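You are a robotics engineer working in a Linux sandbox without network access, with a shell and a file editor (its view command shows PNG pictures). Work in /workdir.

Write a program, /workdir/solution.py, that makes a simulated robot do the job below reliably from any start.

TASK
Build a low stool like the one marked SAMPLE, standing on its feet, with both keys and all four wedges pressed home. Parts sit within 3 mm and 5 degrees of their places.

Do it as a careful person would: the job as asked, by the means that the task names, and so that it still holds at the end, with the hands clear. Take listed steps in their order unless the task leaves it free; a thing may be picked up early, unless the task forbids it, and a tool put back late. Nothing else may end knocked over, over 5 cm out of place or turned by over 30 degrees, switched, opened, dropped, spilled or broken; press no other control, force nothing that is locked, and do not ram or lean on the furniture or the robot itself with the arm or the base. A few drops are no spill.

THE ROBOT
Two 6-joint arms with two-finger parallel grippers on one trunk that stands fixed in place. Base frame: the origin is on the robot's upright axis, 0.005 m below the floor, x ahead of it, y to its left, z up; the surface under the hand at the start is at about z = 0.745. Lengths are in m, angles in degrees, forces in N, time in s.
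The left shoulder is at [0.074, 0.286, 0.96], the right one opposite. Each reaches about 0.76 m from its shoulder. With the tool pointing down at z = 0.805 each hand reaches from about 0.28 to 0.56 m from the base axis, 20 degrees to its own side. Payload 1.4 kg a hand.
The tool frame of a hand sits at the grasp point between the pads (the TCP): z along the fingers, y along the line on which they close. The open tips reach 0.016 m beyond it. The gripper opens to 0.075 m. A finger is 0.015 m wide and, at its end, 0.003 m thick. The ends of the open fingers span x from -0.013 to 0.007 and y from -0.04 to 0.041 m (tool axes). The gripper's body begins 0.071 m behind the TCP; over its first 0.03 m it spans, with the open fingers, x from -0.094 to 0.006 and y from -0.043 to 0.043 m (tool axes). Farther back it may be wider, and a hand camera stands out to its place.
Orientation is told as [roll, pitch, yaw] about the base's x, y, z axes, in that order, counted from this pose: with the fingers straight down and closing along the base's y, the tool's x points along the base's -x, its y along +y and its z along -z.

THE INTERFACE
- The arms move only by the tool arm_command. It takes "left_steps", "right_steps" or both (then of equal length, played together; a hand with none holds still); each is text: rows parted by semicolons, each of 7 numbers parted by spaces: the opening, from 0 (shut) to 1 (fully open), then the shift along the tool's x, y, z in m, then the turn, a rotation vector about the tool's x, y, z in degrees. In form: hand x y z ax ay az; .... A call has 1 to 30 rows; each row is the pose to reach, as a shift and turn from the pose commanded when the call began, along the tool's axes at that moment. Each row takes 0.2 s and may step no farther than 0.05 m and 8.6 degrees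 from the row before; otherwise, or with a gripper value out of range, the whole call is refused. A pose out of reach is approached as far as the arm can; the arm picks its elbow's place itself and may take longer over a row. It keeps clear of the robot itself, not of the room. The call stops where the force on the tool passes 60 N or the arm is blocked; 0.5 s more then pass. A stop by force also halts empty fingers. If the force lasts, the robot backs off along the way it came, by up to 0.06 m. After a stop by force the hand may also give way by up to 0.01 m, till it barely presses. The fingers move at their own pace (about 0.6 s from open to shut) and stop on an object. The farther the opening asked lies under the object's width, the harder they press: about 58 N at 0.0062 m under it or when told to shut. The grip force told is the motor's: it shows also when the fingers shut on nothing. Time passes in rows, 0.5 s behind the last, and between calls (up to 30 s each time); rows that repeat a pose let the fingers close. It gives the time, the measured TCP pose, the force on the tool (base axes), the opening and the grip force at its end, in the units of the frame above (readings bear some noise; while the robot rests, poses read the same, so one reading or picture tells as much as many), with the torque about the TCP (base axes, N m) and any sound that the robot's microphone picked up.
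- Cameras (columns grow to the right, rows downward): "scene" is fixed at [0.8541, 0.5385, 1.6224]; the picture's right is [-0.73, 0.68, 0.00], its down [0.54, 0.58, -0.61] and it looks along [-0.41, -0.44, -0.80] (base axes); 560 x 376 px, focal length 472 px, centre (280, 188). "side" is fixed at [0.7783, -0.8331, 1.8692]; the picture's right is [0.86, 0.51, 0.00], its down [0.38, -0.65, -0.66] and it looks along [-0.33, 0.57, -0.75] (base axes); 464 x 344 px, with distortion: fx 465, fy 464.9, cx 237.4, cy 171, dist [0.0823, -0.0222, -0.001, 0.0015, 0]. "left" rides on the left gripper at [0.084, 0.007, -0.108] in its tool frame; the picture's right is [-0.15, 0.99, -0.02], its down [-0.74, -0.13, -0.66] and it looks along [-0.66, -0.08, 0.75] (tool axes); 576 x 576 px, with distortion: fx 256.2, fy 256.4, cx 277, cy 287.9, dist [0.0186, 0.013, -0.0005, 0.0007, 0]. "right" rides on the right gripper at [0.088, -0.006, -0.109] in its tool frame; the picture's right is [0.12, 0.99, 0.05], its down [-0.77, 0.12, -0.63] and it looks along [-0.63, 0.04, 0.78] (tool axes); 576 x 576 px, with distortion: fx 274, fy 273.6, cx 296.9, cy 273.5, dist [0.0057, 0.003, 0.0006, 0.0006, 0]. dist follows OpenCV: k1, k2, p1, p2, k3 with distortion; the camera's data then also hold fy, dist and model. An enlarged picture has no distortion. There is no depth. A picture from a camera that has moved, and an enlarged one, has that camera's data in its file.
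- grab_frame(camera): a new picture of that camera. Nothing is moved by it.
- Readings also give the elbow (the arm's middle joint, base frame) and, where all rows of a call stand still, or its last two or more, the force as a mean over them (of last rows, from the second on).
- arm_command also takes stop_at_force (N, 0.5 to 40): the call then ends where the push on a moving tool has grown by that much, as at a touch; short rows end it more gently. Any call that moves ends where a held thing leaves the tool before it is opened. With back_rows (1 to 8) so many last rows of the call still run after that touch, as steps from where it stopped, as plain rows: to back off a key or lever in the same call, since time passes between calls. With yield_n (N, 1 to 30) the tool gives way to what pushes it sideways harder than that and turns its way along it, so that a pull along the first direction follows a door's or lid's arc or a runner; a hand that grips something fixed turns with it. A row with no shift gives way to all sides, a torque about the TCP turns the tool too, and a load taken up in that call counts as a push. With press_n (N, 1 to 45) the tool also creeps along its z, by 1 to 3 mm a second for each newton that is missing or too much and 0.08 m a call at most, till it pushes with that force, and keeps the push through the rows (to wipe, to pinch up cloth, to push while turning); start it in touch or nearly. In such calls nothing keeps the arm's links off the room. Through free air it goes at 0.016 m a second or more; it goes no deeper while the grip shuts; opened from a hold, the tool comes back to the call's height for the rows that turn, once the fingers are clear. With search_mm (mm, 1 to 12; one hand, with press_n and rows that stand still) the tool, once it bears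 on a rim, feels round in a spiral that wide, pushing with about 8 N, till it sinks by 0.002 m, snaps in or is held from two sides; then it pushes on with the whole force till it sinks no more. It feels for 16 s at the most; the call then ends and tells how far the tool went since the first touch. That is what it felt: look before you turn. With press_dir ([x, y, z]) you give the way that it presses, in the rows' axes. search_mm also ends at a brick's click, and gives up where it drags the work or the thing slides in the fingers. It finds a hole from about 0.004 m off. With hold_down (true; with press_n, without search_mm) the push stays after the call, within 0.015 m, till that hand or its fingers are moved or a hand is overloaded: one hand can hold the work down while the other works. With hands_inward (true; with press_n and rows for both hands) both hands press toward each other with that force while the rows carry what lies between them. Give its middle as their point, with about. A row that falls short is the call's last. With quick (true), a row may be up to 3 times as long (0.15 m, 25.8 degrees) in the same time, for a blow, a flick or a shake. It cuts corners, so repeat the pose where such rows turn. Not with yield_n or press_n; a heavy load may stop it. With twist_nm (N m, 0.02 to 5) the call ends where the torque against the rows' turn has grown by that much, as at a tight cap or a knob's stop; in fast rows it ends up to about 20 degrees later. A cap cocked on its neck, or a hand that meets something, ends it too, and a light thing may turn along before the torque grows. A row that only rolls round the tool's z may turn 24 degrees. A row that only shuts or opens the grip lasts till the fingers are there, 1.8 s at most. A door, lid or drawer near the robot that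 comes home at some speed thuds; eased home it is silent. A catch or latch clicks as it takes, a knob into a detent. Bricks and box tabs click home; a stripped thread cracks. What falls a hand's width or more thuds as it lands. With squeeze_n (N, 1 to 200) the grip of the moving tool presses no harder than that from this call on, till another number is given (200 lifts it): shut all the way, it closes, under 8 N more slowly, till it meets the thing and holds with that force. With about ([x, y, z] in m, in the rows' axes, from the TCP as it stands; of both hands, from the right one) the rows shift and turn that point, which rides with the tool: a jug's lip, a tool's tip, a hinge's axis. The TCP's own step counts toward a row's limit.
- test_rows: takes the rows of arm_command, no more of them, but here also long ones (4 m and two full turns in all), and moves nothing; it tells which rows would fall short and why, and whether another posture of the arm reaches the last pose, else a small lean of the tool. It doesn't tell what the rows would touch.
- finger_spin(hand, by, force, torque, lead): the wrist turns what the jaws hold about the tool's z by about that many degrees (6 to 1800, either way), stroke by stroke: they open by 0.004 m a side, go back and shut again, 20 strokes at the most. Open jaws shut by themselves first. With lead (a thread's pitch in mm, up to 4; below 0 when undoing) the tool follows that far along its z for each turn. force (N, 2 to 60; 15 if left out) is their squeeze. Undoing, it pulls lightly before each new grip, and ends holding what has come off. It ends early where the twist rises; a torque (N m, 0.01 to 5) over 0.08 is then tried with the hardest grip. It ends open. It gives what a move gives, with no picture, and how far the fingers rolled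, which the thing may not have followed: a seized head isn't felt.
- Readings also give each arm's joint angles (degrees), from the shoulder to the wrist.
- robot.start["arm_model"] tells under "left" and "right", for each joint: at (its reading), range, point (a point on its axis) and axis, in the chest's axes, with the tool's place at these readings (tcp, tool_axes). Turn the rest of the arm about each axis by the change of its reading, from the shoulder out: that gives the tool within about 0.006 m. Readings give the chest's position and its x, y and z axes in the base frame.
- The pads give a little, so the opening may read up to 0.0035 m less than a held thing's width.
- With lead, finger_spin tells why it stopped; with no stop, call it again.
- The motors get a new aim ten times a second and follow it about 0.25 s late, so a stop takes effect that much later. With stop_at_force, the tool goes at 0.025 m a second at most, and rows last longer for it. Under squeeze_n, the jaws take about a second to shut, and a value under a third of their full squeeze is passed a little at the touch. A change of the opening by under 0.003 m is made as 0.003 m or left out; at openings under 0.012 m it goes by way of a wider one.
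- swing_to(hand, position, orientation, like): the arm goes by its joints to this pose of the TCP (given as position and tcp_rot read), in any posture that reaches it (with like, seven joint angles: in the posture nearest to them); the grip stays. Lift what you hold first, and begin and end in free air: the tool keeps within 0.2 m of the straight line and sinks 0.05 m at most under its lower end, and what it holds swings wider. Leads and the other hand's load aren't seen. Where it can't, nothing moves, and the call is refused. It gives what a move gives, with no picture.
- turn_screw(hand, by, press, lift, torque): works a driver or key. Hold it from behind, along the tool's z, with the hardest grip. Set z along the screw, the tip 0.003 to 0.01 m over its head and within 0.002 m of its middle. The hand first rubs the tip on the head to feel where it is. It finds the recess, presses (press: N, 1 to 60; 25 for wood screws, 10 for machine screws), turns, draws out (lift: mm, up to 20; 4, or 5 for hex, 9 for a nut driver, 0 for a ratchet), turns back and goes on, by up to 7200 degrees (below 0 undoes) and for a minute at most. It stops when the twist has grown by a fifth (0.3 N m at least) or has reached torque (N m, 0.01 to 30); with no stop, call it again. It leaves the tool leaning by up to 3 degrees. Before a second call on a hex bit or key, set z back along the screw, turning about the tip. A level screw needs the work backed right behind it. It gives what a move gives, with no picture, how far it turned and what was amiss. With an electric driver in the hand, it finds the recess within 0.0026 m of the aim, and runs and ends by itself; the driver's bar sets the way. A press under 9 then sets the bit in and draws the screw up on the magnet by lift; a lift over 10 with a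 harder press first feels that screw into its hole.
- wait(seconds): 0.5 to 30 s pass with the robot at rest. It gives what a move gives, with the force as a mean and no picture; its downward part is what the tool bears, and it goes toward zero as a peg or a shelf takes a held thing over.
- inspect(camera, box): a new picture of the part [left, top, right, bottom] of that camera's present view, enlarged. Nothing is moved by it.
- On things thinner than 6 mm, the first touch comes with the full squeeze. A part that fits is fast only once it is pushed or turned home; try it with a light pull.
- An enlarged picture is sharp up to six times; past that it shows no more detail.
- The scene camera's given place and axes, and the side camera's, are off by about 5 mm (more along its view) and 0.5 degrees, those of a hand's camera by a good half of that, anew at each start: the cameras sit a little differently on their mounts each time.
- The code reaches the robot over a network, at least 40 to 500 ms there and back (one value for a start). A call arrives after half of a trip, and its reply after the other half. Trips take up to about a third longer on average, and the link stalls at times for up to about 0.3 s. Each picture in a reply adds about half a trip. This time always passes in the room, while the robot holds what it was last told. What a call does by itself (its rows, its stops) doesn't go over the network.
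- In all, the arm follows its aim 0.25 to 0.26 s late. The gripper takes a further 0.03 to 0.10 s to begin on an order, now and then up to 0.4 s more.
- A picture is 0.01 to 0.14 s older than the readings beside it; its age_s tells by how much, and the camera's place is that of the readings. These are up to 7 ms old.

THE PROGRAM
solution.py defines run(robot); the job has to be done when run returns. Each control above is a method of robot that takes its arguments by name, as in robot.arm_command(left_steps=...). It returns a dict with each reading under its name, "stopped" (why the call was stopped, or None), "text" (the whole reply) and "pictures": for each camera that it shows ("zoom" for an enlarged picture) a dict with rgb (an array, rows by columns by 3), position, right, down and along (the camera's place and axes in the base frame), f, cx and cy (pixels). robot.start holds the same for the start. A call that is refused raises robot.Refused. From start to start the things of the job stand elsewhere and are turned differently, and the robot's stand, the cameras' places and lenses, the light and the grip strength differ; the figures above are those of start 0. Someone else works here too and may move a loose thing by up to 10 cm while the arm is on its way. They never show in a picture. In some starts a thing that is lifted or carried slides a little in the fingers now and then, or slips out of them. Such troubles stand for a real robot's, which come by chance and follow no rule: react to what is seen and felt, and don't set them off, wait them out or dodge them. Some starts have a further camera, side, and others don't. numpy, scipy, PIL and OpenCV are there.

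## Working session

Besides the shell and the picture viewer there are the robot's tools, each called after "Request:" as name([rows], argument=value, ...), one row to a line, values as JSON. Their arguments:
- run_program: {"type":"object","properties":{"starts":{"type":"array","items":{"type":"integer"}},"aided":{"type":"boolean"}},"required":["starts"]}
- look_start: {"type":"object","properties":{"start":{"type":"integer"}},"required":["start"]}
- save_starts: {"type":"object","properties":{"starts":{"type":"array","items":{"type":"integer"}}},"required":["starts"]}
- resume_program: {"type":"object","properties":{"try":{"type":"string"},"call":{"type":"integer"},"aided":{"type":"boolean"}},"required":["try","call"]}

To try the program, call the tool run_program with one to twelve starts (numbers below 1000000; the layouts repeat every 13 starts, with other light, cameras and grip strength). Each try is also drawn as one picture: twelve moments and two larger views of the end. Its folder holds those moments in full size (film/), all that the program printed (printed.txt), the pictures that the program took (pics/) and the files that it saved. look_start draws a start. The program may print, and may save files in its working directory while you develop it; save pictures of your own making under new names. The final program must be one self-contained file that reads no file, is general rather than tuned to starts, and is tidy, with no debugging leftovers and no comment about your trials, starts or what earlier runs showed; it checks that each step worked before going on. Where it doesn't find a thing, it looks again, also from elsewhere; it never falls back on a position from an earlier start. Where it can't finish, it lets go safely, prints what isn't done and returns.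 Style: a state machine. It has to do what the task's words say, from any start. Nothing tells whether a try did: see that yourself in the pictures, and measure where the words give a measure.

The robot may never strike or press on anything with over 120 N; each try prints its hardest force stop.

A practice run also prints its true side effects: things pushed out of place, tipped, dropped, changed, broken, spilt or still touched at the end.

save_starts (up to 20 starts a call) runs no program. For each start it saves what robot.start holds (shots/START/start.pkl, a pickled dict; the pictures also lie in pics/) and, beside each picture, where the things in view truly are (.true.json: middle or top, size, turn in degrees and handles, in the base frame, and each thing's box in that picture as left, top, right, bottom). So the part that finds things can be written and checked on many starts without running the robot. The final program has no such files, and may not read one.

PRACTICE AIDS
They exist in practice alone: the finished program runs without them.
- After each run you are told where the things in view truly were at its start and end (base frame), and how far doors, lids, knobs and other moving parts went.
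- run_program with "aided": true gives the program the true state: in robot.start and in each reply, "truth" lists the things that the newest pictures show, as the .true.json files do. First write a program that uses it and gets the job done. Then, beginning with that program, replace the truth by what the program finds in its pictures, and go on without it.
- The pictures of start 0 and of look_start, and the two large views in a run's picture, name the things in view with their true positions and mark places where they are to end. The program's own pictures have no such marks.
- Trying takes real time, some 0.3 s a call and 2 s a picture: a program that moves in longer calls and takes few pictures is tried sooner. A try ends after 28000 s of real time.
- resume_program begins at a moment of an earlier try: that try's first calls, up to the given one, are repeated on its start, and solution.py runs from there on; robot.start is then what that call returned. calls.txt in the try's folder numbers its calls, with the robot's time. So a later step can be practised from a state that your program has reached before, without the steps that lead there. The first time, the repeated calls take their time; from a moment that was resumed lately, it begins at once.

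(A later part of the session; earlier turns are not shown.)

```bash
cd /workdir && cat src/h_plan.py
```

```text
# ----------------------------------------------------------------------------
# Choosing grasps, the building site and places to put parts aside
# ----------------------------------------------------------------------------

PAD = np.array([0.0015, 0.0, 0.010])
SPARE = 66  # how many millimetres the first end is drawn out till the second one stands
MOVE = 2.5  # the cost of putting a part down and taking it up again


def both_ways(*values):
    return sorted({sign * value for value in values for sign in (1, -1)})


# For each kind: the axis on which the fingers close, the width there, and the pads' places with their costs.
PINCHES = {
    "foot": [(0, 42, [((0, y, 7), (y / 45) ** 2) for y in both_ways(0, 20, 40, 60)])],
    "board": [(1, 56, [((x, 0, 7), (x / 45) ** 2) for x in both_ways(0, 25, 50, 75, 120)])],
    "stretcher": [(1, 24, [((x, 0, 20), (x / 60) ** 2) for x in both_ways(0, 25, 50, 70, 125)]),
                  (2, 44, [((x, -3, 22), (x / 60) ** 2) for x in both_ways(0, 25, 50, 70)])],
    "end": [(0, 20, [((0, y, 90), (y / 45) ** 2) for y in both_ways(0, 25, 48)]),
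            (1, 30, [((3, y, 119), 1.2) for y in both_ways(34)])],
    "key": [(1, 10, [((0, 0, 55), 0.0)]), (0, 16.5, [((0, 0, 57), 1.0)])],
    "wedge": [(0, 19, [((0, 0, 28), 0.0)]), (1, 6.6, [((0, 0, 31), 6.0)])],
}
TILTS = (-30, -15, 0, 8, 16, 24, 32, 40, 46, 52)
FLIPS = (np.eye(4), HALF_TURN)

# The degrees that the joints and the metres that the hand should have to spare: as a rule, and at a pinch.
Margin = collections.namedtuple("Margin", "leeway room")
MARGINS = Margin(2.5, 0.001), Margin(0.5, -0.0012)

Grasps = collections.namedtuple("Grasps", "T width cost")
Plan = collections.namedtuple("Plan", "arm flip grasp width opening way")


@functools.lru_cache(maxsize=64)
def make_grasps(kind, scale, rest):
    """Tool poses in the frame of a part that rests in some way, with the widths between the pads and the costs."""
    found, finger = [], finger_shape(1)
    lie = lying_pose(SHAPES[kind], scale, RESTS[kind][rest])
    clear = 0.0023 if rest and kind in ("key", "wedge") else 0.0038
    for axis, width, places in PINCHES[kind]:
        if abs(lie[2, axis]) < 0.5:
            for (point, cost), side, tilt in itertools.product(places, (0, 180), TILTS + (-38,) * (rest > 0)):
                yaw = side + 90 * (abs(lie[0, axis]) > 0.5)
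                T = tool_pose(apply(lie, np.array(point) * scale / 1000), yaw, tilt) @ pose(-PAD)
                rise = max(clear - apply(T, finger.corners)[:, 2].min(), 0)
                found.append((inv(lie) @ lifted(T, rise), width * scale / 1000, cost + (tilt / 32) ** 2))
    return Grasps(*(np.array([row[i] for row in found]).reshape(shape) for i, shape in enumerate(((-1, 4, 4), -1, -1))))


def make_pokes():
    """Tool poses that put the shut fingertips on the origin, or a little beside it along x."""
    found = []
    for yaw, tilt, x in itertools.product((0, 90, 180, 270), TILTS, (0, -3, 3)):
        tip = (0.0015 + 0.0055 * np.sign(tilt), 0, 0.016)
        found.append((tool_pose((x / 1000, 0, 0), yaw, tilt) @ pose(np.negative(tip)), 0.0, (x / 6) ** 2 + (tilt / 32) ** 2))
    return Grasps(*map(np.array, zip(*found)))


def make_clamps():
    """Tool poses that put the open fingers astride the origin, closing along x."""
    found = [(tool_pose((0, 0, 0), yaw, tilt) @ pose(-PAD), 0.056, (tilt / 32) ** 2) for yaw in (90, 270) for tilt in TILTS]
    return Grasps(*map(np.array, zip(*found)))


class Slot:
    """A place in the stool, in millimetres, with the offsets along which its part comes and the slot that hosts it."""

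    def __init__(self, kind, place, *offsets, lean=0.0, host=None):
        self.kind, self.place, self.offsets, self.part = kind, np.array(place, float), np.array(offsets, float), None
        self.lean, self.host, self.pushes, self.limit, self.driven = lean, host, 0, 0.0, False

    def home(self, scale):
        return pose(self.place * scale / 1000, rot(Y, self.lean))

    def way(self, scale):
        return np.array([self.home(scale) @ pose(offset * scale / 1000) for offset in self.offsets])


def make_slots():
    """The stool's places in the order of building."""
    feet = [Slot("foot", (x, 0, 0), (0, 0, 40), (0, 0, 0)) for x in (-95, 95)]
    first = Slot("end", (-95, 0, 24), (0, 0, 35), (0, 0, 0), host=feet[0])
    stretcher = Slot("stretcher", (0, 0, 56), (6, 0, 10), (-SPARE, 0, 0))
    second = Slot("end", (95, 0, 24), (0, 0, 35), (-24, 0, 0), (0, 0, 0), host=feet[1])
    keys = [Slot("key", (109.8 * side, 0, 59.6), (0, 0, 44), (0, 0, 24), lean=3.6 * side, host=stretcher) for side in (-1, 1)]
    boards = [Slot("board", (0, y, 134), (0, 0, 32), (0, 0, 0)) for y in (-34, 34)]
    wedges = [Slot("wedge", (end.place[0], y, 138), (0, 0, 24), (0, 0, 6), host=end) for end in (first, second) for y in (-34, 34)]
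    return [*feet, first, stretcher, second, *keys, *boards, *wedges]


def flat_poses(x, y, z, yaw):
    poses = np.tile(np.eye(4), (len(x), 1, 1))
    poses[:, :3, :3] = Rotation.from_rotvec(np.outer(yaw, Z), degrees=True).as_matrix()
    poses[:, 0, 3], poses[:, 1, 3], poses[:, 2, 3] = x, y, z
    return poses


def patch(low, high):
    """Points that cover a rectangle on the bench."""
    x, y = np.meshgrid(*(np.linspace(a, b, int((b - a) / 0.015) + 2) for a, b in zip(low[:2], high[:2])))
    return np.column_stack([x.ravel(), y.ravel(), np.zeros(x.size)])


def plan_gaps(points, poses, solids):
    """For each pose, how far the points stay from some solids as seen from above."""
    cell, origin = 0.002, WORK_AREA[0] - 0.2
    grid = np.ones(((WORK_AREA[1] + 0.2 - origin) / cell).astype(int)[::-1], np.uint8)
    for shape, size, T in solids:
        corners = (apply(T, shape.corners * size)[:, :2] - origin) / cell
        cv2.fillConvexPoly(grid, cv2.convexHull(corners.round().astype(np.int32)), 0)
    moved = points @ poses[:, :2, :3].transpose(0, 2, 1) + poses[:, None, :2, 3]
    return lookup(cv2.distanceTransform(grid, cv2.DIST_L2, 5), (moved - origin) / cell).min(1) * cell


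class Planner:
    def __init__(self, rig, parts, slots, edge):
        self.rig, self.scene, self.parts, self.slots, self.edge = rig, rig.scene, parts, slots, edge
        racked = np.mean([part.world()[:3, 3] for part in parts if part.kind not in LOOSE], axis=0)
        self.holder, self.builder = (rig.arms[hand] for hand in (HANDS if racked[1] < 0 else HANDS[::-1]))
        across = [apply(inv(edge) @ T, shape.corners * size)[:, 0] for shape, size, T in rig.things()]
        self.span = np.concatenate(across).min() - 0.03, np.concatenate(across).max() + 0.08
        self.stool = self.scene.add(Node("stool", rig.bench, np.eye(4)), 0, 0)
        self.holding = []

    @property
    def site(self):
        return self.stool.world()

    def grasps(self, kind, T=WORLD):
        return make_grasps(kind, round(self.scene.scale, 3), rest_of(kind, T))

    def solid(self, kind, T):
        return Solid(SHAPES[kind], self.scene.scale, T)

    def arms_for(self, kind):
        return [self.builder] if kind in ("end", "stretcher") else [self.builder, self.holder]

    # -- grasps --------------------------------------------------------------

    def opening_for(self, arm, start, grasp, width, obstacles, margin):
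        """How far to open the fingers to come down freely on a grasp, or None."""
        path = inverse(arm.hand, np.array([lifted(start @ grasp, h) for h in (0, 0.012, 0.025, 0.045)]))
        for slack in (0.02, 0.012):
            opening = min(width + slack, FULL_OPENING)
            if self.rig.room(arm, path, opening, obstacles, limit=0.003).min() > 0.0015 + margin.room / 2:
                return opening
        return None

    def choose(self, kind, start, way, arms, obstacles, wary=(), margin=MARGINS[0], flips=FLIPS):
        """The easiest plan to take a part, either way round, from a pose along a way; None if there is none.

        The arm stays clear of the obstacles, and well clear of the wary ones."""
        grasps, options = self.grasps(kind, start), []
        for arm, flip in itertools.product(arms, flips):
            poses = np.array([start, lifted(start, 0.045), *way @ flip])
            strains = arm.strain(poses[:, None] @ grasps.T, margin.leeway)
            costs = grasps.cost + strains[:2].max(0) + strains[2:].max(0)
            options += [(costs[g], arm, flip, flip @ grasps.T[g], grasps.width[g]) for g in np.flatnonzero(np.isfinite(costs))]
        best = np.inf, None
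        for cost, arm, flip, grasp, width in sorted(options, key=lambda option: option[0])[:150]:
            path = inverse(arm.hand, way @ grasp)
            if cost < best[0] and self.rig.room(arm, path, width + 0.008, obstacles, limit=0.002).min() > margin.room:
                opening = self.opening_for(arm, start @ flip, grasp, width, [*obstacles, *wary, self.solid(kind, start)], margin)
                gap = min(clearances(body, wary, 0.05).min() for body, _ in arm.bodies(path, width + 0.02))
                if opening and gap > 0.009 + 3 * margin.room and cost + 40 * (0.05 - gap) < best[0]:
                    best = cost + 40 * (0.05 - gap), Plan(arm, flip, grasp, width, opening, way)
        return best[1]

    def approach(self, grasps, way, obstacles):
        """The easiest plan for an empty hand to follow a way in one of some poses."""
        for margin in MARGINS:
            options = [(cost + strain, arm, T, width) for arm in self.rig.free_arms() for strain, T, width, cost
                       in zip(arm.strain(way[:, None] @ grasps.T, margin.leeway).max(0), *grasps) if np.isfinite(strain)]
            for _, arm, T, width in sorted(options, key=lambda option: option[0]):
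                if self.rig.room(arm, inverse(arm.hand, way @ T), width, obstacles, limit=0.003).min() > 0.0015 + margin.room:
                    return Plan(arm, np.eye(4), T, width, width, way)
        raise Setback("no hand can get at a key or wedge")

    def hand_costs(self, arm, grasps, poses, obstacles, slack):
        """The costs of grasps, infinite where the hand alone would touch obstacles at one of a part's poses."""
        costs = grasps.cost.copy()
        for width in np.unique(grasps.width):
            own = np.flatnonzero(grasps.width == width)
            for body, extra in arm.hand_bodies((poses[:, None] @ grasps.T[own]).reshape(-1, 4, 4), width + slack):
                gaps = np.minimum(clearances(body, obstacles, 0.006), heights(body) - self.rig.floor()) - extra
                costs[own[gaps.reshape(len(poses), -1).min(0) < 0.0015]] = np.inf
        return costs

    def taking_costs(self, arm, kind, grasps, start, obstacles):
        poses = np.array([start, lifted(start, 0.02), lifted(start, 0.045)])
        return (self.hand_costs(arm, grasps, poses, obstacles + [self.solid(kind, start)], 0.012)
                + arm.strain(poses[::2, None] @ grasps.T).max(0))

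    def twins(self, kind):
        """For each grasp, the one that it becomes when the part is turned by half a turn."""
        T = self.grasps(kind).T
        return np.abs((HALF_TURN @ T)[:, None] - T).sum((2, 3)).argmin(1)

    # -- the stages of the job, as they should come --------------------------

    def built(self, slot, site):
        """The solids of the stool just before a slot is filled."""
        scale, count = self.scene.scale, self.slots.index(slot)
        drawn = pose(-SPARE * scale / 1000 * X) if count in (3, 4) else np.eye(4)
        return [self.solid(other.kind, site @ (drawn if other.place[0] <= 0 else np.eye(4)) @ other.home(scale))
                for other in self.slots[:count]]

    def supply(self, kind, parts):
        """The parts of a kind in the order of their use, which begins on the holder's side."""
        shoulder = self.holder.links[0].T
        return sorted((part for part in parts if part.kind == kind), key=lambda part: distance(part.world(), shoulder))

    def waiting(self, slot, layout, part=None):
        """The solids around the stool just before a slot is filled, with the parts lying as a layout tells."""
        count = self.slots.index(slot)
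        kinds, gone = {other.kind for other in self.slots[count:]}, [other.part for other in self.slots[:count]] + [part]
        return self.rig.things(self.parts) + [self.solid(other.kind, T) for other, T in layout.items()
                                              if other.kind in kinds and other not in gone]

    def hold(self, slot, end, shift, obstacles, margin=MARGINS[0]):
        """A plan to take an end where it stands and bring it to its slot, shifted along the stool by some millimetres."""
        scale = self.scene.scale
        goal = self.site @ slot.home(scale) @ pose(shift * scale / 1000 * X)
        arm = self.holder if slot is self.slots[2] else self.builder
        return self.choose("end", end, np.array([end, goal]), [arm], obstacles, (), margin, FLIPS[:1])

    def delivery(self, part, start, slot, layout):
        """A plan that would take a part from a pose into a slot when its turn comes, or None."""
        scale = self.scene.scale
        obstacles = self.waiting(slot, layout, part) + self.built(slot, self.site)
        way = self.site @ slot.way(scale)
        wary = self.holding if slot in self.slots[3:5] else []
        return self.choose(part.kind, start, way, self.arms_for(part.kind), obstacles, wary)

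    # -- the site ------------------------------------------------------------

    def zone(self):
        """The rectangle, in the stool's frame, that building needs."""
        return np.array([(-141 - SPARE, -82, 0), (130, 82, 100)]) * self.scene.scale / 1000

    def on_bench(self, points, poses):
        """For each pose, how far the points lie within the bench's known part."""
        local = inv(self.edge) @ poses
        x, y = np.moveaxis(points @ local[:, :2, :3].transpose(0, 2, 1) + local[:, None, :2, 3], 2, 0)
        return np.minimum.reduce([y, x - self.span[0], self.span[1] - x]).min(1)

    def sites(self, layout):
        """Poses for the stool, the easiest first, judged by the arms' reach."""
        scale, floor = self.scene.scale, self.rig.floor()
        x, y, yaw = (axis.ravel() for axis in np.meshgrid(np.arange(0.2, 0.65, 0.015), np.arange(-0.3, 0.31, 0.015), np.arange(0, 360, 10)))
        sites = flat_poses(x, y, floor, yaw)
        feet = np.vstack([patch(*np.array([(x - 21, -82), (x + 21, 82)]) * scale / 1000) for x in (-95 - SPARE, 95)])
        sites = sites[self.on_bench(feet, sites) > 0]
        fixed = self.rig.things([part for part in self.parts if part.kind in LOOSE])
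        room = np.minimum(self.on_bench(feet, sites) + 0.012, plan_gaps(patch(*self.zone()), sites, fixed))
        sites, costs = sites[room > 0.015], 0.05 / room[room > 0.015]

        def reach(arm, tools, own):
            """At each site, the least cost among some sequences of tool poses."""
            usable = np.flatnonzero(np.isfinite(own))
            totals = [(own[usable] + arm.strain(part[:, None, None] @ tools[:, usable]).max(1)).min(1, initial=np.inf)
                      for part in np.array_split(sites, len(sites) // 300 + 1)]
            return np.concatenate(totals)

        origin = pose(floor * Z)
        for slot in sorted(self.slots, key=lambda slot: -slot.place[2]):
            grasps, way = self.grasps(slot.kind), slot.way(scale)
            tools, kin = way[[0, -1], None] @ grasps.T, self.supply(slot.kind, layout)
            if slot.kind not in LOOSE:
                kin = kin[[other for other in self.slots if other.kind == slot.kind].index(slot):]
            around = {part: T for part, T in layout.items() if part in kin or part.kind != slot.kind}
            options = []
            for arm in self.arms_for(slot.kind):
                placing = self.hand_costs(arm, grasps, origin @ way, self.built(slot, origin), 0.008)
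                taking = np.min([self.taking_costs(arm, slot.kind, grasps, layout[part], self.waiting(slot, around, part))
                                 for part in (kin if slot.kind in LOOSE else kin[:1])], axis=0)
                taking = np.minimum(taking, taking[self.twins(slot.kind)]) - grasps.cost
                options.append(reach(arm, tools, placing + (np.minimum(taking, MOVE) if slot.kind in LOOSE else taking)))
            costs = costs + np.min(options, axis=0)
            if slot is self.slots[2]:
                way = np.array([lifted(way[-1], 0.045), shifted(way[-1], -SPARE * scale / 1000 * X)])
                costs += reach(self.holder, way[:, None] @ grasps.T, grasps.cost)
            if slot.kind == "key":
                head = apply(slot.home(scale), SHAPES["key"].high * Z * scale)
                pokes, way = make_pokes(), np.array([pose(head + height * Z) for height in (0.045, 0)])
                own = self.hand_costs(self.builder, pokes, origin @ way, self.built(slot, origin), 0.0)
                costs += np.min([reach(arm, way[:, None] @ pokes.T, own) for arm in self.rig.arms.values()], axis=0)
            sites, costs = sites[np.isfinite(costs)], costs[np.isfinite(costs)]
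            if DEBUG>1: print("   ",slot.kind,slot.place,len(sites))
            if not len(sites):
                return []
        for part, T in layout.items():
            if part.kind in ("board", "stretcher"):
                costs += MOVE * (plan_gaps(patch(*self.zone()), sites, [self.solid(part.kind, T)]) < 0.02)
        if DEBUG: print('sites',len(sites),np.sort(costs)[:5])
        return sites[np.argsort(costs)]

    def choose_site(self):
        """Settle on the easiest site at which the whole job can be played through."""
        layout = {part: part.world() for part in self.parts}
        tried = []
        for site in self.sites(layout):
            if len(tried) < 40 and all(distance(site, T) > 0.025 or angle_between(site, T) > 15 for T in tried):
                tried.append(site)
                self.stool.T = lifted(site, -self.rig.floor())
                if self.rehearse(dict(layout)):
                    return site
        return None

    def rehearse(self, layout):
        scale, racked = self.scene.scale, {part: T for part, T in layout.items() if part.kind not in LOOSE}
        end = self.site @ self.slots[2].home(scale)
        hold = self.hold(self.slots[2], end, -SPARE, self.waiting(self.slots[2], racked))
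        if hold is None:
            return False
        self.holding = self.holder.solids(inverse(self.holder.hand, hold.way[-1] @ hold.grasp), hold.width)
        for slot in self.slots:
            kin = self.supply(slot.kind, racked)
            if kin:
                part = next((part for part in kin if self.delivery(part, racked[part], slot, racked)), None)
                if DEBUG and not part: print('  no delivery',slot.kind,slot.place)
                if part is None:
                    return False
                del racked[part]
        placed = {}
        for _ in range(12):
            if len(placed) == 2 and not self.unready(layout):
                return True
            move = self.next_move(layout, placed)
            if move is None:
                if DEBUG: print('  stuck',[p.kind for p in self.unready(layout)],len(placed))
                return False
            part, slot, plan = move
            layout[part] = plan.way[-1]
            if DEBUG: print('  move',part.kind,plan.arm.hand,'slot' if slot else 'aside',plan.way[-1][:2,3].round(2),round(yaw_of(plan.way[-1])),'tilt',round(180-tilt_of(plan.grasp)),'at',apply(plan.grasp,PAD)*1000); getattr(self,'log',[]).append((part,plan.way[-1]))
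            if slot:
                placed[part] = slot
        return False

    # -- readying the loose parts --------------------------------------------

    def zone_solid(self):
        return Solid(Shape([box(*(self.zone().T.ravel() * 1000))], creases=False), 1.0, self.site)

    def goals(self, kind):
        return [slot for slot in self.slots if slot.kind == kind and slot.part is None]

    def footprint(self, kind, T):
        """Points in a part's frame that cover what it covers of the bench at a pose."""
        R = RESTS[kind][rest_of(kind, T)]
        corners = SHAPES[kind].corners @ R.T * self.scene.scale
        return patch(corners.min(0), corners.max(0)) @ R

    def is_ready(self, part, T, layout, slots):
        """Whether a part lying at a pose is off the site and can later be taken from there to any of some slots."""
        return (plan_gaps(self.footprint(part.kind, T), T[None], [self.zone_solid()])[0] > 0.012
                and all(self.delivery(part, T, slot, layout) for slot in slots))

    def unready(self, layout):
        """The boards and the stretcher that have to be moved before the first end is stood up."""
        return [part for part, T in layout.items() if part.kind in ("board", "stretcher") and not self.slots[2].part
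                and not self.is_ready(part, T, layout, self.goals(part.kind))]

    def next_move(self, layout, placed):
        """The next (part, slot or None, plan) that clears the site or sets a foot on it; None if there is none."""
        unready = sorted(self.unready(layout), key=lambda part: part.kind != "stretcher")
        for part in unready:
            plan = self.aside(part, layout, self.goals(part.kind))
            if plan:
                return part, None, plan
        feet = [part for part in layout if part.kind == "foot" and part not in placed]
        for part in unready + feet:
            plan = self.tug(part, layout)
            if plan:
                return part, None, plan
        slots = [slot for slot in self.slots[:2] if slot not in placed.values()]
        for slot, part in itertools.product(slots, feet):
            way, others = self.site @ slot.way(self.scene.scale), self.waiting(self.slots[0], layout, part)
            if clearances(self.solid("foot", way[-1:]), others, 0.01)[0] > 0.008:
                plan = self.choose("foot", layout[part], way, self.rig.free_arms(), others)
                if plan:
                    return part, slot, plan
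        for part in feet:
            plan = self.aside(part, layout, slots)
            if plan:
                return part, None, plan
        return None

    def free_spots(self, kind, T, others):
        """Poses on the bench for a part lying as it does at a pose, with their crowding and their gap to the site."""
        lie = lying_pose(SHAPES[kind], self.scene.scale, RESTS[kind][rest_of(kind, T)])
        x, y, yaw = np.random.default_rng(2).uniform((0.2, -0.75, 0), (0.7, 0.75, 360), (12000, 3)).T
        spots, outline = flat_poses(x, y, self.rig.floor(), yaw) @ lie, self.footprint(kind, T)
        room = np.minimum(plan_gaps(outline, spots, others), self.on_bench(outline, spots) + 0.005)
        spots, room = spots[room > 0.018][:2500], room[room > 0.018][:2500]
        return spots, 0.05 / np.minimum(room, 0.08), plan_gaps(outline, spots, [self.zone_solid()])

    def parking(self, arm):
        """A free place on which a hand can set its load down as it lay; failing that, the one that it came from."""
        part = arm.load
        spots, crowding, off_site = self.free_spots(part.kind, arm.source, self.rig.things() + self.rig.partner(arm))
        tools = spots @ inv(part.T)
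        costs = crowding + (off_site < 0.02) + np.maximum(arm.strain(tools), arm.strain(lifted(tools, 0.04)))
        usable = (index for index in np.argsort(costs)[:100] if np.isfinite(costs[index]))
        return next((spots[index] for index in usable if self.is_passable(arm, spots[[index]])), arm.source)

    def is_passable(self, arm, way):
        """Whether a hand can take its load along a way as it holds it now."""
        tools = way @ inv(arm.load.T)
        return (arm.leeway(tools).min() > -1
                and self.rig.room(arm, inverse(arm.hand, tools), arm.gripped, self.rig.things()).min() > -0.003)

    def aside(self, part, layout, slots):
        """A plan that puts a part where it can later be taken to its slot, or a step nearer to that."""
        scale, kind, start = self.scene.scale, part.kind, layout[part]
        grasps, arms = self.grasps(kind, start), self.rig.free_arms()
        if not len(grasps.T) or (kind not in LOOSE and not rest_of(kind, start)):
            return None
        others = self.waiting(self.slots[0], layout, part)
        spots, crowding, off_site = self.free_spots(kind, start, others)
        lying = {arm: grasps.cost + np.maximum(*(arm.strain(lifted(spots, h)[:, None] @ grasps.T) for h in (0, 0.045)))
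                 for arm in self.rig.arms.values()}
        bring = np.min([(lying[arm] + self.taking_costs(arm, kind, grasps, start, others)).min(1) for arm in arms], axis=0)
        onward = []
        for slot in slots:
            around, options = self.built(slot, self.site) + self.holding * (slot in self.slots[3:5]), []
            for arm, flip in itertools.product(self.arms_for(kind), FLIPS):
                way = self.site @ slot.way(scale) @ flip
                placing = self.hand_costs(arm, grasps, way, around, 0.008) + arm.strain(way[:, None] @ grasps.T).max(0)
                options.append((lying[arm] + placing).min(1))
            onward.append(np.min(options, axis=0))
        if kind == "foot":
            direct = np.min(onward, axis=0) + crowding
        else:
            direct = np.where(off_site > 0.022, np.max(onward, axis=0) + crowding + 0.05 / np.maximum(off_site, 0.01), np.inf)
        by_relay = crowding + np.min([(lying[arm] + (lying[arm] + direct[:, None]).min(0)).min(1) for arm in arms], axis=0)
        for final, costs in ((True, bring + direct), (False, bring + by_relay)):
            for index in np.argsort(costs)[:25]:
                spot = spots[index]
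                if np.isfinite(costs[index]) and (kind == "foot" or not final or self.is_ready(part, spot, layout, slots)):
                    plan = self.choose(kind, start, np.array([lifted(spot, 0.04), spot]), arms, others)
                    if plan:
                        return plan
        return None

    def tug(self, part, layout):
        """For a part that no hand can take squarely: a plan to take it askew, so that the closing fingers turn it."""
        kind, start, arms = part.kind, layout[part], self.rig.free_arms()
        grasps, others = self.grasps(kind, start), self.waiting(self.slots[0], layout, part)
        if any(np.isfinite(self.taking_costs(arm, kind, grasps, start, others)).any() for arm in arms):
            return None
        options = []
        for arm, skew, (grasp, width, cost) in itertools.product(arms, both_ways(10, 20, 30), zip(*grasps)):
            pivot = apply(start @ grasp, PAD)
            swung = np.array([pose(pivot, rot(Z, share * skew)) @ pose(-pivot) @ start for share in (0.3, 0.65, 1)])
            strain = arm.strain(np.array([swung[-1], lifted(swung[-1], 0.045)]) @ grasp).max()
            if np.isfinite(strain):
                options.append((cost + strain + (skew / 20) ** 2, arm, swung, grasp, width))
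        for _, arm, swung, grasp, width in sorted(options, key=lambda option: option[0]):
            path = inverse(arm.hand, np.array([lifted(swung[-1] @ grasp, h) for h in (0, 0.012, 0.025, 0.045)]))
            if (self.rig.room(arm, path, FULL_OPENING, others + [self.solid(kind, start)], limit=0.003).min() > 0.002
                    and clearances(self.solid(kind, swung), others, 0.01).min() > 0.006):
                inward = unit((arm.shoulder - start[:3, 3]) * (1, 1, 0))
                spots = np.array([shifted(swung[-1], pull * inward) for pull in (0.06, 0.03, 0.0)])
                free = (clearances(self.solid(kind, spots), others, 0.02) > 0.018) & (self.on_bench(self.footprint(kind, start), spots) > 0)
                spot = spots[free.argmax() if free.any() else -1]
                return Plan(arm, inv(start) @ swung[-1], grasp, width, FULL_OPENING, np.array([lifted(spot, 0.04), spot]))
        return None
```

```bash
cd /workdir && cat src/i_skill.py
```

```text
# ----------------------------------------------------------------------------
# Handling parts
# ----------------------------------------------------------------------------

HOVER = 0.045


def is_amiss(report, node):
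    """Whether a fit's report says that a thing doesn't show where it should."""
    share, weight = report.get(node, (1, 0))
    return (share * weight + 3) / (weight + 3) < 0.5


class Hands:
    """Taking, carrying and releasing parts, with a look before and after each."""

    def __init__(self, rig):
        self.rig, self.scene = rig, rig.scene
        self.towed = {}

    def mm(self, x, y, z):
        """A shift in the stool's millimetres."""
        return pose(np.array([x, y, z]) * self.scene.scale / 1000)

    def middle(self, node):
        return apply(node.world(), node.shape.middle * self.scene.scale)

    # -- looking -------------------------------------------------------------

    def unsettle(self, node, millimetres):
        """Allow that a thing has slid in the fingers, or on what it stands on."""
        holder = next((arm for arm in self.rig.arms.values() if arm.load is node), None)
        if holder:
            self.scene.loosen(node, millimetres * np.array([1, 0.05, 1]), millimetres * np.array([0.1, 1.4, 0.1]), holder.tool.T)
        else:
            self.scene.loosen(node, millimetres * np.array([1, 1, 0]), millimetres * np.array([0, 0, 0.5]), WORLD)

    def follow(self):
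        """A foot goes where the end that stands in it goes."""
        for foot, end in self.towed.items():
            T = end.world()
            self.scene.reset(foot, self.rig.bench, flat_pose(*T[:2, 3], 0, yaw_of(T)), (1, 1, 0), (0, 0, 1))

    def shove(self, node, millimetres):
        """Allow that a thing, with all that it is built into, has been shifted well."""
        root = next(link for link in node.chain() if link.parent.parent is None)
        self.unsettle(root, millimetres)
        if root is not node:
            self.scene.loosen(node, 1.5, 1.5)

    def pictures(self, arms, point=None, span=0.15):
        """Views from some hands, and close ones round a point from all cameras that see it; anew if a hand stirs meanwhile."""
        rig = self.rig
        close = [name for name, camera in rig.cameras.items()
                 if point is not None and distance(camera.world(), pose(point)) > 1.1 * span and rig.sees(name, point, span)]
        for _ in range(3):
            views = [rig.picture(arm.hand) for arm in arms]
            tools = [arm.tool.T for arm in arms]
            views += [rig.picture(name, point, span) for name in close[::-1]][::-1]
            if all(distance(arm.tool.T, T) < 0.0002 and angle_between(arm.tool.T, T) < 0.04 for arm, T in zip(arms, tools)):
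                break
            if DEBUG: print('   stirred')
        return views

    def compare(self, views, subjects=(), shift=6):
        """Fit the scene to some views, in which the subjects may have shifted by some millimetres."""
        self.follow()
        report = self.rig.fit(views, subjects, lambda node: self.shove(node, shift))
        if DEBUG: DEBUG.looked(self, views, report, subjects)
        return report

    def watch(self, arms, subjects=(), point=None, span=0.15, shift=6):
        """Look with some hands, and closely round a point; the subjects must show about where expected."""
        report = self.compare(self.pictures(arms, point, span), subjects, shift)
        for node in subjects:
            if is_amiss(report, node):
                raise Setback("the %s isn't where it should be" % node.kind, node)
        return report

    def look_round(self, point, span, count=3):
        """Go to places from which the free hands see a point, the best one last, and yield the views at each."""
        for arm, T in self.rig.vantages(point, span, count)[::-1]:
            with contextlib.suppress(NoWay):
                self.go(arm, T, FULL_OPENING)
                yield self.pictures([arm], point, span)

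    def examine(self, arm, part, subjects=()):
        """Look at a part with one hand; at a small one also closely."""
        small = part.shape.radius < 0.05
        return self.watch([arm], [part, *subjects], self.middle(part) if small else None, 0.1)

    # -- moving --------------------------------------------------------------

    def rest(self, arm, turn=45, wary=()):
        """Put an empty hand up and aside, well clear of the other arm, looking toward the middle of the bench."""
        usual, wary = tool_pose((0.29, 0.34 * arm.side, 1.02), -turn * arm.side, 15), [*wary, *self.rig.partner(arm)]
        for swing in (0, 20, 40, 60):
            T = pose(arm.shoulder, rot(Z, swing * arm.side)) @ pose(-arm.shoulder) @ usual
            if all(clearances(body, wary, 0.07)[0] > 0.06 for body, _ in arm.bodies([inverse(arm.hand, T)], FULL_OPENING)):
                break
        if distance(arm.tool.T, T) > 0.04 or angle_between(arm.tool.T, T) > 10:
            self.rig.travel(arm, T)

    def go(self, arm, T, opening=None):
        """Take a tool through free air to a pose; the other hand first makes room, if it is empty."""
        for other in self.rig.free_arms():
            if other is not arm and arm.leeway(T) > -1:
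                self.rest(other, wary=arm.solids(inverse(arm.hand, T), arm.width))
        if opening is not None:
            arm.grip = opening / FULL_OPENING
        self.rig.travel(arm, T)

    @staticmethod
    def tool_for(arm, T):
        """The tool's pose that gives its load a pose."""
        return T @ inv(arm.load.T)

    def bring(self, arm, *poses, step=0.012, forces=()):
        """Take a load straight through some poses, its origin exerting a force at each."""
        leads = [arm.yielding(force, T[:3, 3]) for force, T in zip(forces, poses)]
        self.rig.glide(arm, *[self.tool_for(arm, T) for T in poses], step=step, leads=leads)

    def carry(self, arm, T, subjects=()):
        """Take a load through free air to a pose, and see how it sits in the fingers there."""
        self.go(arm, self.tool_for(arm, T))
        self.unsettle(arm.load, 0.4)
        self.examine(arm, arm.load, subjects)

    def line_up(self, arm, goal, subjects, mouths, helpers=()):
        """Bring a load before the mouths of its joints, as closely as looking again allows; the goal is a function."""
        mouths = np.atleast_2d(mouths)
        self.bring(arm, goal())
        self.unsettle(arm.load, 0.3)
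        self.watch([arm, *helpers], [arm.load, *subjects], mouths.mean(0), 0.12 + np.ptp(mouths, axis=0).max())
        self.rig.settle(arm, self.tool_for(arm, goal()), 0.0014, mouths)
        arm.way_out = arm.tool.T

    # -- taking and releasing ------------------------------------------------

    def take(self, part, plan):
        """Come down on a part and shut the fingers on it."""
        rig, arm = self.rig, plan.arm

        def target(height):
            return lifted(part.world() @ plan.flip @ plan.grasp, height)

        if DEBUG: DEBUG.plan(part, plan)
        self.go(arm, target(HOVER), plan.opening)
        if part.parent is rig.bench:
            self.unsettle(part, 5)
        if part not in self.watch([arm], [part]):
            raise Setback("the %s is out of sight" % part.kind, part)
        rig.glide(arm, target(0.014))
        self.watch([arm], [part])
        arm.trim(0.5)
        rig.glide(arm, target(0), step=0.006)
        rig.settle(arm, target(0), 0.002, tries=3)
        rig.set_grip(arm, 0, 5)
        if abs(arm.width + 0.0007 - plan.width) > 0.0025:
            rig.set_grip(arm, plan.opening)
            raise Setback("the fingers didn't shut squarely on the %s" % part.kind, part)
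        self.attach(part, plan)

    def attach(self, part, plan):
        """The pads square and centre the part that they hold."""
        arm = plan.arm
        T = inv(arm.tool.T) @ part.world() @ plan.flip
        axis = np.abs(T[1, :3]).argmax()
        R = turned(np.cross(T[:3, axis] * np.sign(T[1, axis]), Y)) @ T[:3, :3]
        pinched = apply(inv(T), PAD)
        pinched[axis] = apply(plan.grasp, PAD)[axis]
        self.scene.reset(part, arm.tool, pose(PAD - R @ pinched, R), (1.2, 0.5, 1.2), (0.4, 2, 0.4), arm.tool.T)
        arm.load, arm.gripped, arm.source, arm.fumbles = part, plan.width, part.world(), 0
        arm.locate(arm.q)

    def fetch(self, part, plan):
        """Take a part and lift it clear."""
        self.take(part, plan)
        plan.arm.way_out = lifted(plan.arm.tool.T, HOVER)
        self.rig.glide(plan.arm, plan.arm.way_out)
        plan.arm.trim(0.7)
        self.examine(plan.arm, part)

    def back_out(self, arm):
        """After a setback, take a load out of the joint that it was going into, and see how it sits in the fingers."""
        arm.fumbles += 1
        if arm.way_out is not None:
            way_out, arm.way_out = arm.way_out, None
            self.rig.glide(arm, way_out, step=0.005)
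        part = arm.load
        if is_amiss(self.compare(self.pictures([arm], self.middle(part), 3 * part.shape.radius), [part], 15), part):
            arm.fumbles += 1

    def release(self, arm, parent, T, millimetres, degrees, slack=0.014):
        """Open the fingers; the part is then expected at a pose against a new parent."""
        part = arm.load
        self.rig.set_grip(arm, arm.gripped + slack)
        arm.load = arm.way_out = None
        self.scene.reset(part, parent, T, millimetres, degrees)
        arm.locate(arm.q)

    def let_slip(self, arm):
        """Open the fingers; the part is expected where it was taken from, if that is below, or else on the bench."""
        T = arm.load.world()
        below = np.linalg.norm((T - arm.source)[:2, 3]) < 0.015
        T = arm.source if below else lifted(T, self.rig.floor() - heights(self.scene.solid(arm.load, T[None]))[0])
        self.release(arm, self.rig.bench, inv(self.rig.bench.T) @ T, *ASKEW)

    def shed(self, arm, T):
        """Lower a load by feel toward a pose, however it hangs in the fingers, and let go."""
        tool = self.tool_for(arm, T)
        self.go(arm, lifted(tool, 0.07))
        self.rig.sink(arm, tool[:3, 3], tool[2, 3], TOUCH)
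        self.rig.relax(arm)
        self.let_slip(arm)
        self.withdraw(arm)

    def withdraw(self, arm, height=HOVER):
        """Raise an empty hand, on a slant where that gives it more room."""
        rig, T = self.rig, arm.tool.T
        obstacles = rig.things() + rig.partner(arm)

        def goal(slant):
            return shifted(T, height * (Z + slant * np.cross(T[:3, 1], Z)))

        def merit(slant):
            path = straight(arm, T, goal(slant), height / 6)
            gaps = [-1] if path is None else rig.room(arm, path, arm.width, obstacles)
            return min(gaps) + np.mean(gaps) - 0.002 * abs(slant)

        rig.glide(arm, goal(max((0, -0.4, 0.4, -0.9, 0.9), key=merit)))
        arm.trim(0.7)

    def move(self, part, plan):
        """Fetch a part and set it on the bench at the end of a plan's way."""
        rig, arm, T = self.rig, plan.arm, plan.way[-1]
        self.fetch(part, plan)
        level = lifted(T, -heights(self.scene.solid(part, T[None]))[0])
        self.carry(arm, lifted(rig.bench.T @ level, 0.04))
        self.bring(arm, lifted(rig.bench.T @ level, 0.006))
        rig.settle(arm, self.tool_for(arm, lifted(rig.bench.T @ level, 0.006)), 0.002, tries=3)
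        self.bring(arm, lifted(rig.bench.T @ level, -0.002), step=0.004)
        self.release(arm, rig.bench, level, 0.01, 0.01)
        self.unsettle(part, 3)
        self.withdraw(arm)
        self.watch([arm], [part])
```

```bash
cd /workdir && sed -n 1,400p src/j_job.py
```

```text
# ----------------------------------------------------------------------------
# The job
# ----------------------------------------------------------------------------

# Where the left hand looks round, as x, y, z, yaw and tilt; the right one mirrors it.
TOUR = ((0.38, 0.2, 0.96, 0, 0), (0.38, 0.2, 0.96, 100, -20), (0.3, 0.2, 0.96, 40, 45), (0.3, 0.2, 0.96, -80, 45),
        (0.46, 0.2, 0.96, -120, -20))
# For keys and wedges: how far the hole's rim lies above their place, and the axis along which they fit closely.
HOLES = {"key": (33.4, Y), "wedge": (14, X)}


# How many states may pass without progress; a setback counts as several.
PATIENCE, SETBACK = 70, 4


class Job:
    """A state machine: each state is a method that returns the next one."""

    def __init__(self, robot):
        self.rig = Rig(robot)
        self.scene = self.rig.scene
        self.finder = Finder(self.rig)
        self.hands = Hands(self.rig)
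        self.parts, self.slots = self.finder.parts, make_slots()
        self.planner, self.suspect, self.lost = None, None, {}
        self.surveyed = self.sited = self.levelled = self.threaded = False
        self.closings = self.progress = self.stalled = 0

    def run(self, state):
        while state:
            if DEBUG: DEBUG.state(self, state)
            try:
                state = state()
            except (Setback, self.rig.robot.Refused) as setback:
                print("Setback in %s: %s" % (state.__name__, setback))
                if DEBUG: DEBUG.setback(self, setback)
                state, self.suspect = self.recover, getattr(setback, "thing", None)
                self.stalled += SETBACK
            progress = sum(bool(slot.part) + slot.driven for slot in self.slots) + self.sited + self.threaded
            self.progress, self.stalled = (progress, 0) if progress > self.progress else (self.progress, self.stalled + 1)
            if state and self.stalled > PATIENCE:
                return self.give_up()

    def next_step(self):
        """Check the work so far and choose what to do."""
        if not self.surveyed:
            return self.survey
        self.rig.heard = ""
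        self.take_stock()
        slots, slot, arm = self.slots, self.next_slot(), self.carrier()
        if self.finder.missing():
            return self.search
        if not self.sited:
            return self.choose_site
        if arm:
            fitting = {"end": self.set_end, "stretcher": self.fit_stretcher, "key": self.start_pin, "wedge": self.start_pin,
                       "board": self.lay_board}
            usable = arm.load.kind == slot.kind and arm.fumbles < 3 and self.planner.is_passable(arm, self.way(slot))
            return fitting.get(slot.kind, self.park) if usable else self.park
        if slot in slots[:2] or self.planner.unready(self.layout()):
            return self.clear_site
        if slots[2].part and not self.threaded:
            if self.planner.holder.load is None:
                return self.hold_first_end
            if slots[3].part and not self.levelled:
                return self.level_stretcher
            if slots[4].part:
                return self.thread_second_end
        if self.proud_pins():
            return self.drive_key if self.proud_pins()[0].kind == "key" else self.drive_wedge
        if self.threaded and self.frame_is_open():
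            return self.close_frame
        return self.fetch_part if slot else self.inspect_stool

    # -- where things are and belong -----------------------------------------

    def layout(self):
        return {part: part.world() for part in self.parts}

    def next_slot(self):
        return next((slot for slot in self.slots if slot.part is None), None)

    def slot_of(self, part):
        return next((slot for slot in self.slots if slot.part is part), None)

    def carrier(self):
        """The arm that holds a part which isn't built in yet."""
        return next((arm for arm in self.rig.arms.values() if arm.load and not self.slot_of(arm.load)), None)

    def home(self, slot, host=None):
        """A slot's pose at the site or, more closely, on the part that fills another slot."""
        scale = self.scene.scale
        return (self.planner.site if host is None else host.part.world() @ inv(host.home(scale))) @ slot.home(scale)

    def seat(self, slot):
        return self.home(slot, slot.host)

    def way(self, slot):
        return self.seat(slot) @ inv(slot.home(self.scene.scale)) @ slot.way(self.scene.scale)

    def upright(self, slot, x=0.0, height=0.0):
        """A slot's pose at the site, shifted along the stool and upward."""
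        return self.home(slot) @ self.hands.mm(x, 0, height)

    @staticmethod
    def offset(part, T):
        """Where a part is against a pose, in that pose's axes."""
        return (inv(T) @ part.world())[:3, 3]

    # -- taking stock --------------------------------------------------------

    def survey(self):
        """Find all things with the fixed cameras, then let each hand look round and learn where it truly is."""
        rig, hands, finder = self.rig, self.hands, self.finder
        for arm in rig.arms.values():
            hands.rest(arm, 0)
        views = [rig.picture(name) for name in (*rig.fixed_cameras, *HANDS)]
        for view in views[:len(rig.fixed_cameras)]:
            finder.find(view)
        hands.compare(views)
        for view in views:
            finder.find(view)
        for arm in rig.arms.values():
            for x, y, z, yaw, tilt in TOUR:
                rig.travel(arm, tool_pose((x, y * arm.side, z), yaw * arm.side, tilt))
                view = rig.picture(arm.hand)
                hands.compare([view])
                finder.find(view)
            hands.rest(arm)
        self.surveyed = True
        return self.next_step

    def take_stock(self):
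        """See with the fixed cameras whether the larger things are where they were."""
        def gone(report):
            return [node for node, (share, weight) in report.items() if share < 0.3 and weight > 15]

        views = [self.rig.picture(name) for name in self.rig.fixed_cameras]
        shifted_things = gone(self.hands.compare(views))
        if shifted_things:
            for node in gone(self.hands.compare(views, [node for node in shifted_things if self.rig.bench in node.chain()], 30)):
                self.lose(node)

    def lose(self, part):
        """Mark a part as missing, unless a hand or the closed frame has it."""
        fast = [arm.load for arm in self.rig.arms.values()] + list(self.hands.towed) + [slot.part for slot in self.slots[:5] if self.threaded]
        if part in self.parts and part.shape and part not in fast:
            if DEBUG: print('!! lost',part.kind,'[%d]'%self.rig.robot.n)
            self.lost[part] = part.parent, part.world()
            self.finder.show(part, False)

    def refile(self, part, parent, last):
        """A part that is found again stays in its slot only if it is about where it was; one that fell into its hole stays there."""
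        if not self.slot_of(part) and self.is_in_hole(part):
            slot, parent = self.next_slot(), self.planner.stool
            slot.part, last = part, pose(part.world()[:3, 3], self.seat(slot)[:3, :3])
        T = min((part.world() @ flip for flip in FLIPS), key=lambda twin: angle_between(twin, last))
        slot, stayed = self.slot_of(part), distance(T, last) < 0.012 and angle_between(T, last) < 15
        if DEBUG: print('!! found',part.kind,'moved %.0f turned %.0f'%(1000*distance(T,last),angle_between(T,last)),'up',T[2,:3]*100,'low %.0f'%(1000*(heights(self.scene.solid(part,T[None]))[0]-self.rig.floor())),'[%d]'%self.rig.robot.n)
        if slot and (stayed or len(self.scene.family(part)) > 1):
            part.parent, part.T = parent, inv(parent.world()) @ T
        elif slot:
            slot.part, slot.pushes, slot.driven = None, 0, False
            self.hands.towed = {foot: end for foot, end in self.hands.towed.items() if end is not part}

    def search(self):
        """Look for a missing thing with all cameras, then from nearer: where it was, where wood shows, and anywhere."""
        rig, hands, finder = self.rig, self.hands, self.finder
        thing = next(node for node in finder.missing() if node.parent not in finder.missing())
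        shape = SHAPES[thing.kind]
        for arm in rig.free_arms():
            hands.rest(arm)
        views = [rig.picture(name) for name in (*rig.fixed_cameras, *HANDS)]
        hands.compare(views)
        for view in views:
            finder.find(view)
        strays = sorted((stray for view in views for stray in finder.stray_wood(view, thing.kind)), key=lambda stray: -stray[0])
        spots = [point for _, point in strays] + [np.r_[rig.random.uniform((0.3, -0.5), (0.7, 0.6)), rig.floor()]]
        if thing in self.lost:
            last = apply(thing.world(), shape.middle * self.scene.scale)
            spots = sorted(spots, key=lambda point: np.linalg.norm(point - last))
            spots.insert(int(np.linalg.norm(spots[0] - last) < 0.12 and not self.slot_of(thing)), last)
        if DEBUG: print('  spots',np.array(spots)*1000)
        for _ in range(3):
            if thing.shape or not spots:
                break
            self.search_near(thing, spots[0], 0.08 + 2 * shape.radius)
            spots = [point for point in spots if np.linalg.norm(point - spots[0]) > 0.05]
        for part in [part for part in self.lost if part.shape]:
            self.refile(part, *self.lost.pop(part))
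        if thing.shape is None:
            raise Setback("the %s can't be found" % thing.kind)
        return self.next_step

    def search_near(self, thing, point, span):
        outlines, views = {}, []
        for views in self.hands.look_round(point, span):
            self.hands.compare(views)
            self.finder.find(views[0])
            if thing.shape:
                return
            outlines.update({tuple(view.camera.world()[:3, 3].round(1)): view.frozen() for view in views})
        if thing in self.parts and views:
            self.finder.find_fallen(thing, list(outlines.values()), views, point)
            if thing.shape:
                self.hands.compare(views, [thing])

    # -- setbacks ------------------------------------------------------------

    def recover(self):
        self.levelled = False
        for arm in self.rig.arms.values():
            self.free_hand(arm)
        if self.closings:
            self.hands.unsettle(self.planner.stool, 5)
        self.lose(self.suspect)
        return self.next_step

    def free_hand(self, arm):
        """Find out what a hand still holds, and get it clear of the work."""
        rig, hands, part = self.rig, self.hands, arm.load
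        rig.relax(arm)
        held = arm.width > arm.gripped - 0.004
        if part is None:
            if rig.room(arm, [arm.joints()], arm.width, rig.things())[0] < 0.015:
                hands.withdraw(arm)
        elif part.kind in PINS and (self.slot_of(part) or (held and self.has_entered(arm))):
            self.leave_pin(arm)
        elif held:
            hands.back_out(arm)
        else:
            hands.let_slip(arm)
            self.lose(part)
            hands.withdraw(arm)

    def park(self):
        """Set a load down that can't be used as it is held."""
        arm = self.carrier()
        part = arm.load
        self.hands.shed(arm, self.planner.parking(arm))
        self.lose(part)
        return self.next_step

    def give_up(self):
        """Let go of everything safely and tell what isn't done."""
        def let_go(arm):
            if arm is self.carrier():
                self.hands.shed(arm, self.planner.parking(arm))
            elif arm.load:
                (self.leave_pin if arm.load.kind in PINS else self.leave_end)(arm)

        def retire(arm):
            if arm.load is None:
                self.hands.rest(arm)

        for step, arm in itertools.product((self.free_hand, let_go, let_go, retire), self.rig.arms.values()):
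            try:
                step(arm)
            except (Setback, self.rig.robot.Refused) as setback:
                print("Setback in letting go: %s" % setback)
        self.report()

    def report(self):
        def is_off(slot):
            T = self.home(slot, self.slots[3]) if self.threaded else self.home(slot)
            return distance(slot.part.world(), T) > 0.003 or angle_between(slot.part.world(), T) > 5

        faults = {"not found": self.finder.missing(),
                  "not built in": [slot for slot in self.slots if slot.part is None],
                  "not pressed home": self.proud_pins(),
                  "not in its place": [slot for slot in self.slots if slot.part and is_off(slot)]}
        lines = ["%s: %s" % (fault, ", ".join(thing.kind for thing in things)) for fault, things in faults.items() if things]
        print("Not done; %s." % "; ".join(lines) if lines else "Done: the stool is built.")

    # -- bringing parts ------------------------------------------------------

    def choose_site(self):
        rig = self.rig
        if self.planner is None:
            edge = self.finder.near_edge([rig.picture(name) for name in rig.fixed_cameras])
            self.planner = Planner(rig, self.parts, self.slots, edge)
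        if self.planner.choose_site() is None:
            raise Setback("there is no place to build the stool")
        self.sited = True
        return self.clear_site

    def clear_site(self):
        """Move one part off the site or one foot onto it."""
        feet = self.slots[:2]
        move = self.planner.next_move(self.layout(), {slot.part: slot for slot in feet if slot.part})
        if move is None:
            if not self.slots[2].part:
                self.sited, feet[0].part, feet[1].part = False, None, None
            raise Setback("the site can't be cleared")
        part, slot, plan = move
        self.hands.move(part, plan)
        if slot and distance(part.world(), plan.way[-1]) < 0.008:
            slot.part = part
        return self.next_step

    def supply(self, slot):
        return self.planner.supply(slot.kind, [part for part in self.parts if not self.slot_of(part)])

    def fetch_part(self):
        """Fetch a part that can go straight into the next slot."""
        rig, planner, slot = self.rig, self.planner, self.next_slot()
        wary = rig.partner(planner.builder) if planner.holder.load else []
        for margin, part in itertools.product(MARGINS, self.supply(slot)):
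            plan = planner.choose(slot.kind, part.world(), self.way(slot), planner.arms_for(slot.kind), rig.things([part]), wary, margin)
            if plan:
                self.hands.fetch(part, plan)
                return self.next_step
        return self.shift_part

    def shift_part(self):
        """No part can go straight into the next slot: move one toward a place from which it can."""
        planner, slot = self.planner, self.next_slot()
        if slot is self.slots[3] and planner.holder.load:
            self.leave_end(planner.holder)
        for part in self.supply(slot):
            plan = planner.aside(part, self.layout(), [slot]) or planner.tug(part, self.layout())
            if plan:
                self.hands.move(part, plan)
                return self.next_step if planner.delivery(part, part.world(), slot, self.layout()) else self.shift_part
        raise Setback("no %s can be brought to its place" % slot.kind)

    # -- the frame -----------------------------------------------------------

    def set_end(self):
        """Lower an end into its foot. The builder keeps hold of the second one, if it has it by its faces."""
        hands, slot, arm = self.hands, self.next_slot(), self.carrier()
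        end, foot = arm.load, slot.host.part

        def home(height=0):
            return self.seat(slot) @ hands.mm(0, 0, height)

        hands.carry(arm, home(38), [foot])
        for _ in range(3):
            hands.line_up(arm, lambda: home(22), [foot], home()[:3, 3])
            hands.bring(arm, home(10), step=0.003)
            if self.offset(end, home())[2] < 0.0135:
                hands.bring(arm, home(1.5), step=0.005)
                hands.unsettle(foot, 1)
                hands.watch([arm], [end, foot])
                if self.offset(end, home())[2] < 0.006:
                    break
        else:
            raise Setback("the end doesn't go into its foot")
        slot.part, hands.towed[foot], arm.way_out = end, end, None
        if slot is self.slots[2] or abs(end.T[1, 0]) < 0.5:
            self.leave_end(arm)
        return self.next_step

    def leave_end(self, arm):
        """Let an end down in its foot and let go of it; a stretcher in it alone is first leant on the bench."""
        hands, end = self.hands, arm.load
        foot = self.slot_of(end).host.part
        lean = 14 * (len(self.scene.family(end)) > 1 and not self.threaded)
        hands.bring(arm, foot.world() @ hands.mm(21, 0, 0) @ pose(R=rot(Y, lean)) @ hands.mm(-21, 0, 23), step=0.003)
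        hands.release(arm, foot, hands.mm(0, 0, 24), (0.3, 0.3, 0.1), (0.2, 1.2, 0.3))
        hands.towed.pop(foot, None)
        hands.unsettle(foot, 1.5)
        hands.withdraw(arm)
        hands.watch([arm], [end])

    def take_end(self, slot, shift):
        """Take a standing end by its faces, so that it can be brought to its slot shifted by some millimetres."""
        end = slot.part
        for margin in MARGINS:
            plan = self.planner.hold(slot, end.world(), shift, self.rig.things([end]), margin)
            if plan:
                self.hands.take(end, plan)
                self.hands.towed[slot.host.part] = end
                return
        raise Setback("an end can't be held")

    def hold_first_end(self):
        """The holder takes the first end and draws it out, with its foot, to make room for the second."""
        hands, slot, holder = self.hands, self.slots[2], self.planner.holder
        self.take_end(slot, -SPARE)
        hands.bring(holder, lifted(slot.part.world(), 0.002), self.upright(slot, -SPARE, 2), step=0.008)
        hands.watch([holder], [slot.part], hands.middle(slot.part), 0.22)
        return self.next_step

    def thread(self, home, host, mouth, depth):
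        """The builder slides its load along the stretcher's tenon till it is within some millimetres of home."""
        rig, hands, scale = self.rig, self.hands, self.scene.scale
        arm, holder = self.planner.builder, self.planner.holder
        for _ in range(3):
            hands.line_up(arm, lambda: home(61), [host], mouth, [holder])
            held, left = holder.tool.T, 56
            for force in (0, 0, 3, 6, 9):
                push = force * home(0)[:3, 0]
                goal = home(max(left - 14, 36) if left > 46 else depth - 5)
                if force:
                    rig.glide_both({arm: (hands.tool_for(arm, goal), arm.yielding(-push, mouth)),
                                    holder: (held, holder.yielding(push, mouth))}, 0.002)
                    rig.relax(arm, holder)
```

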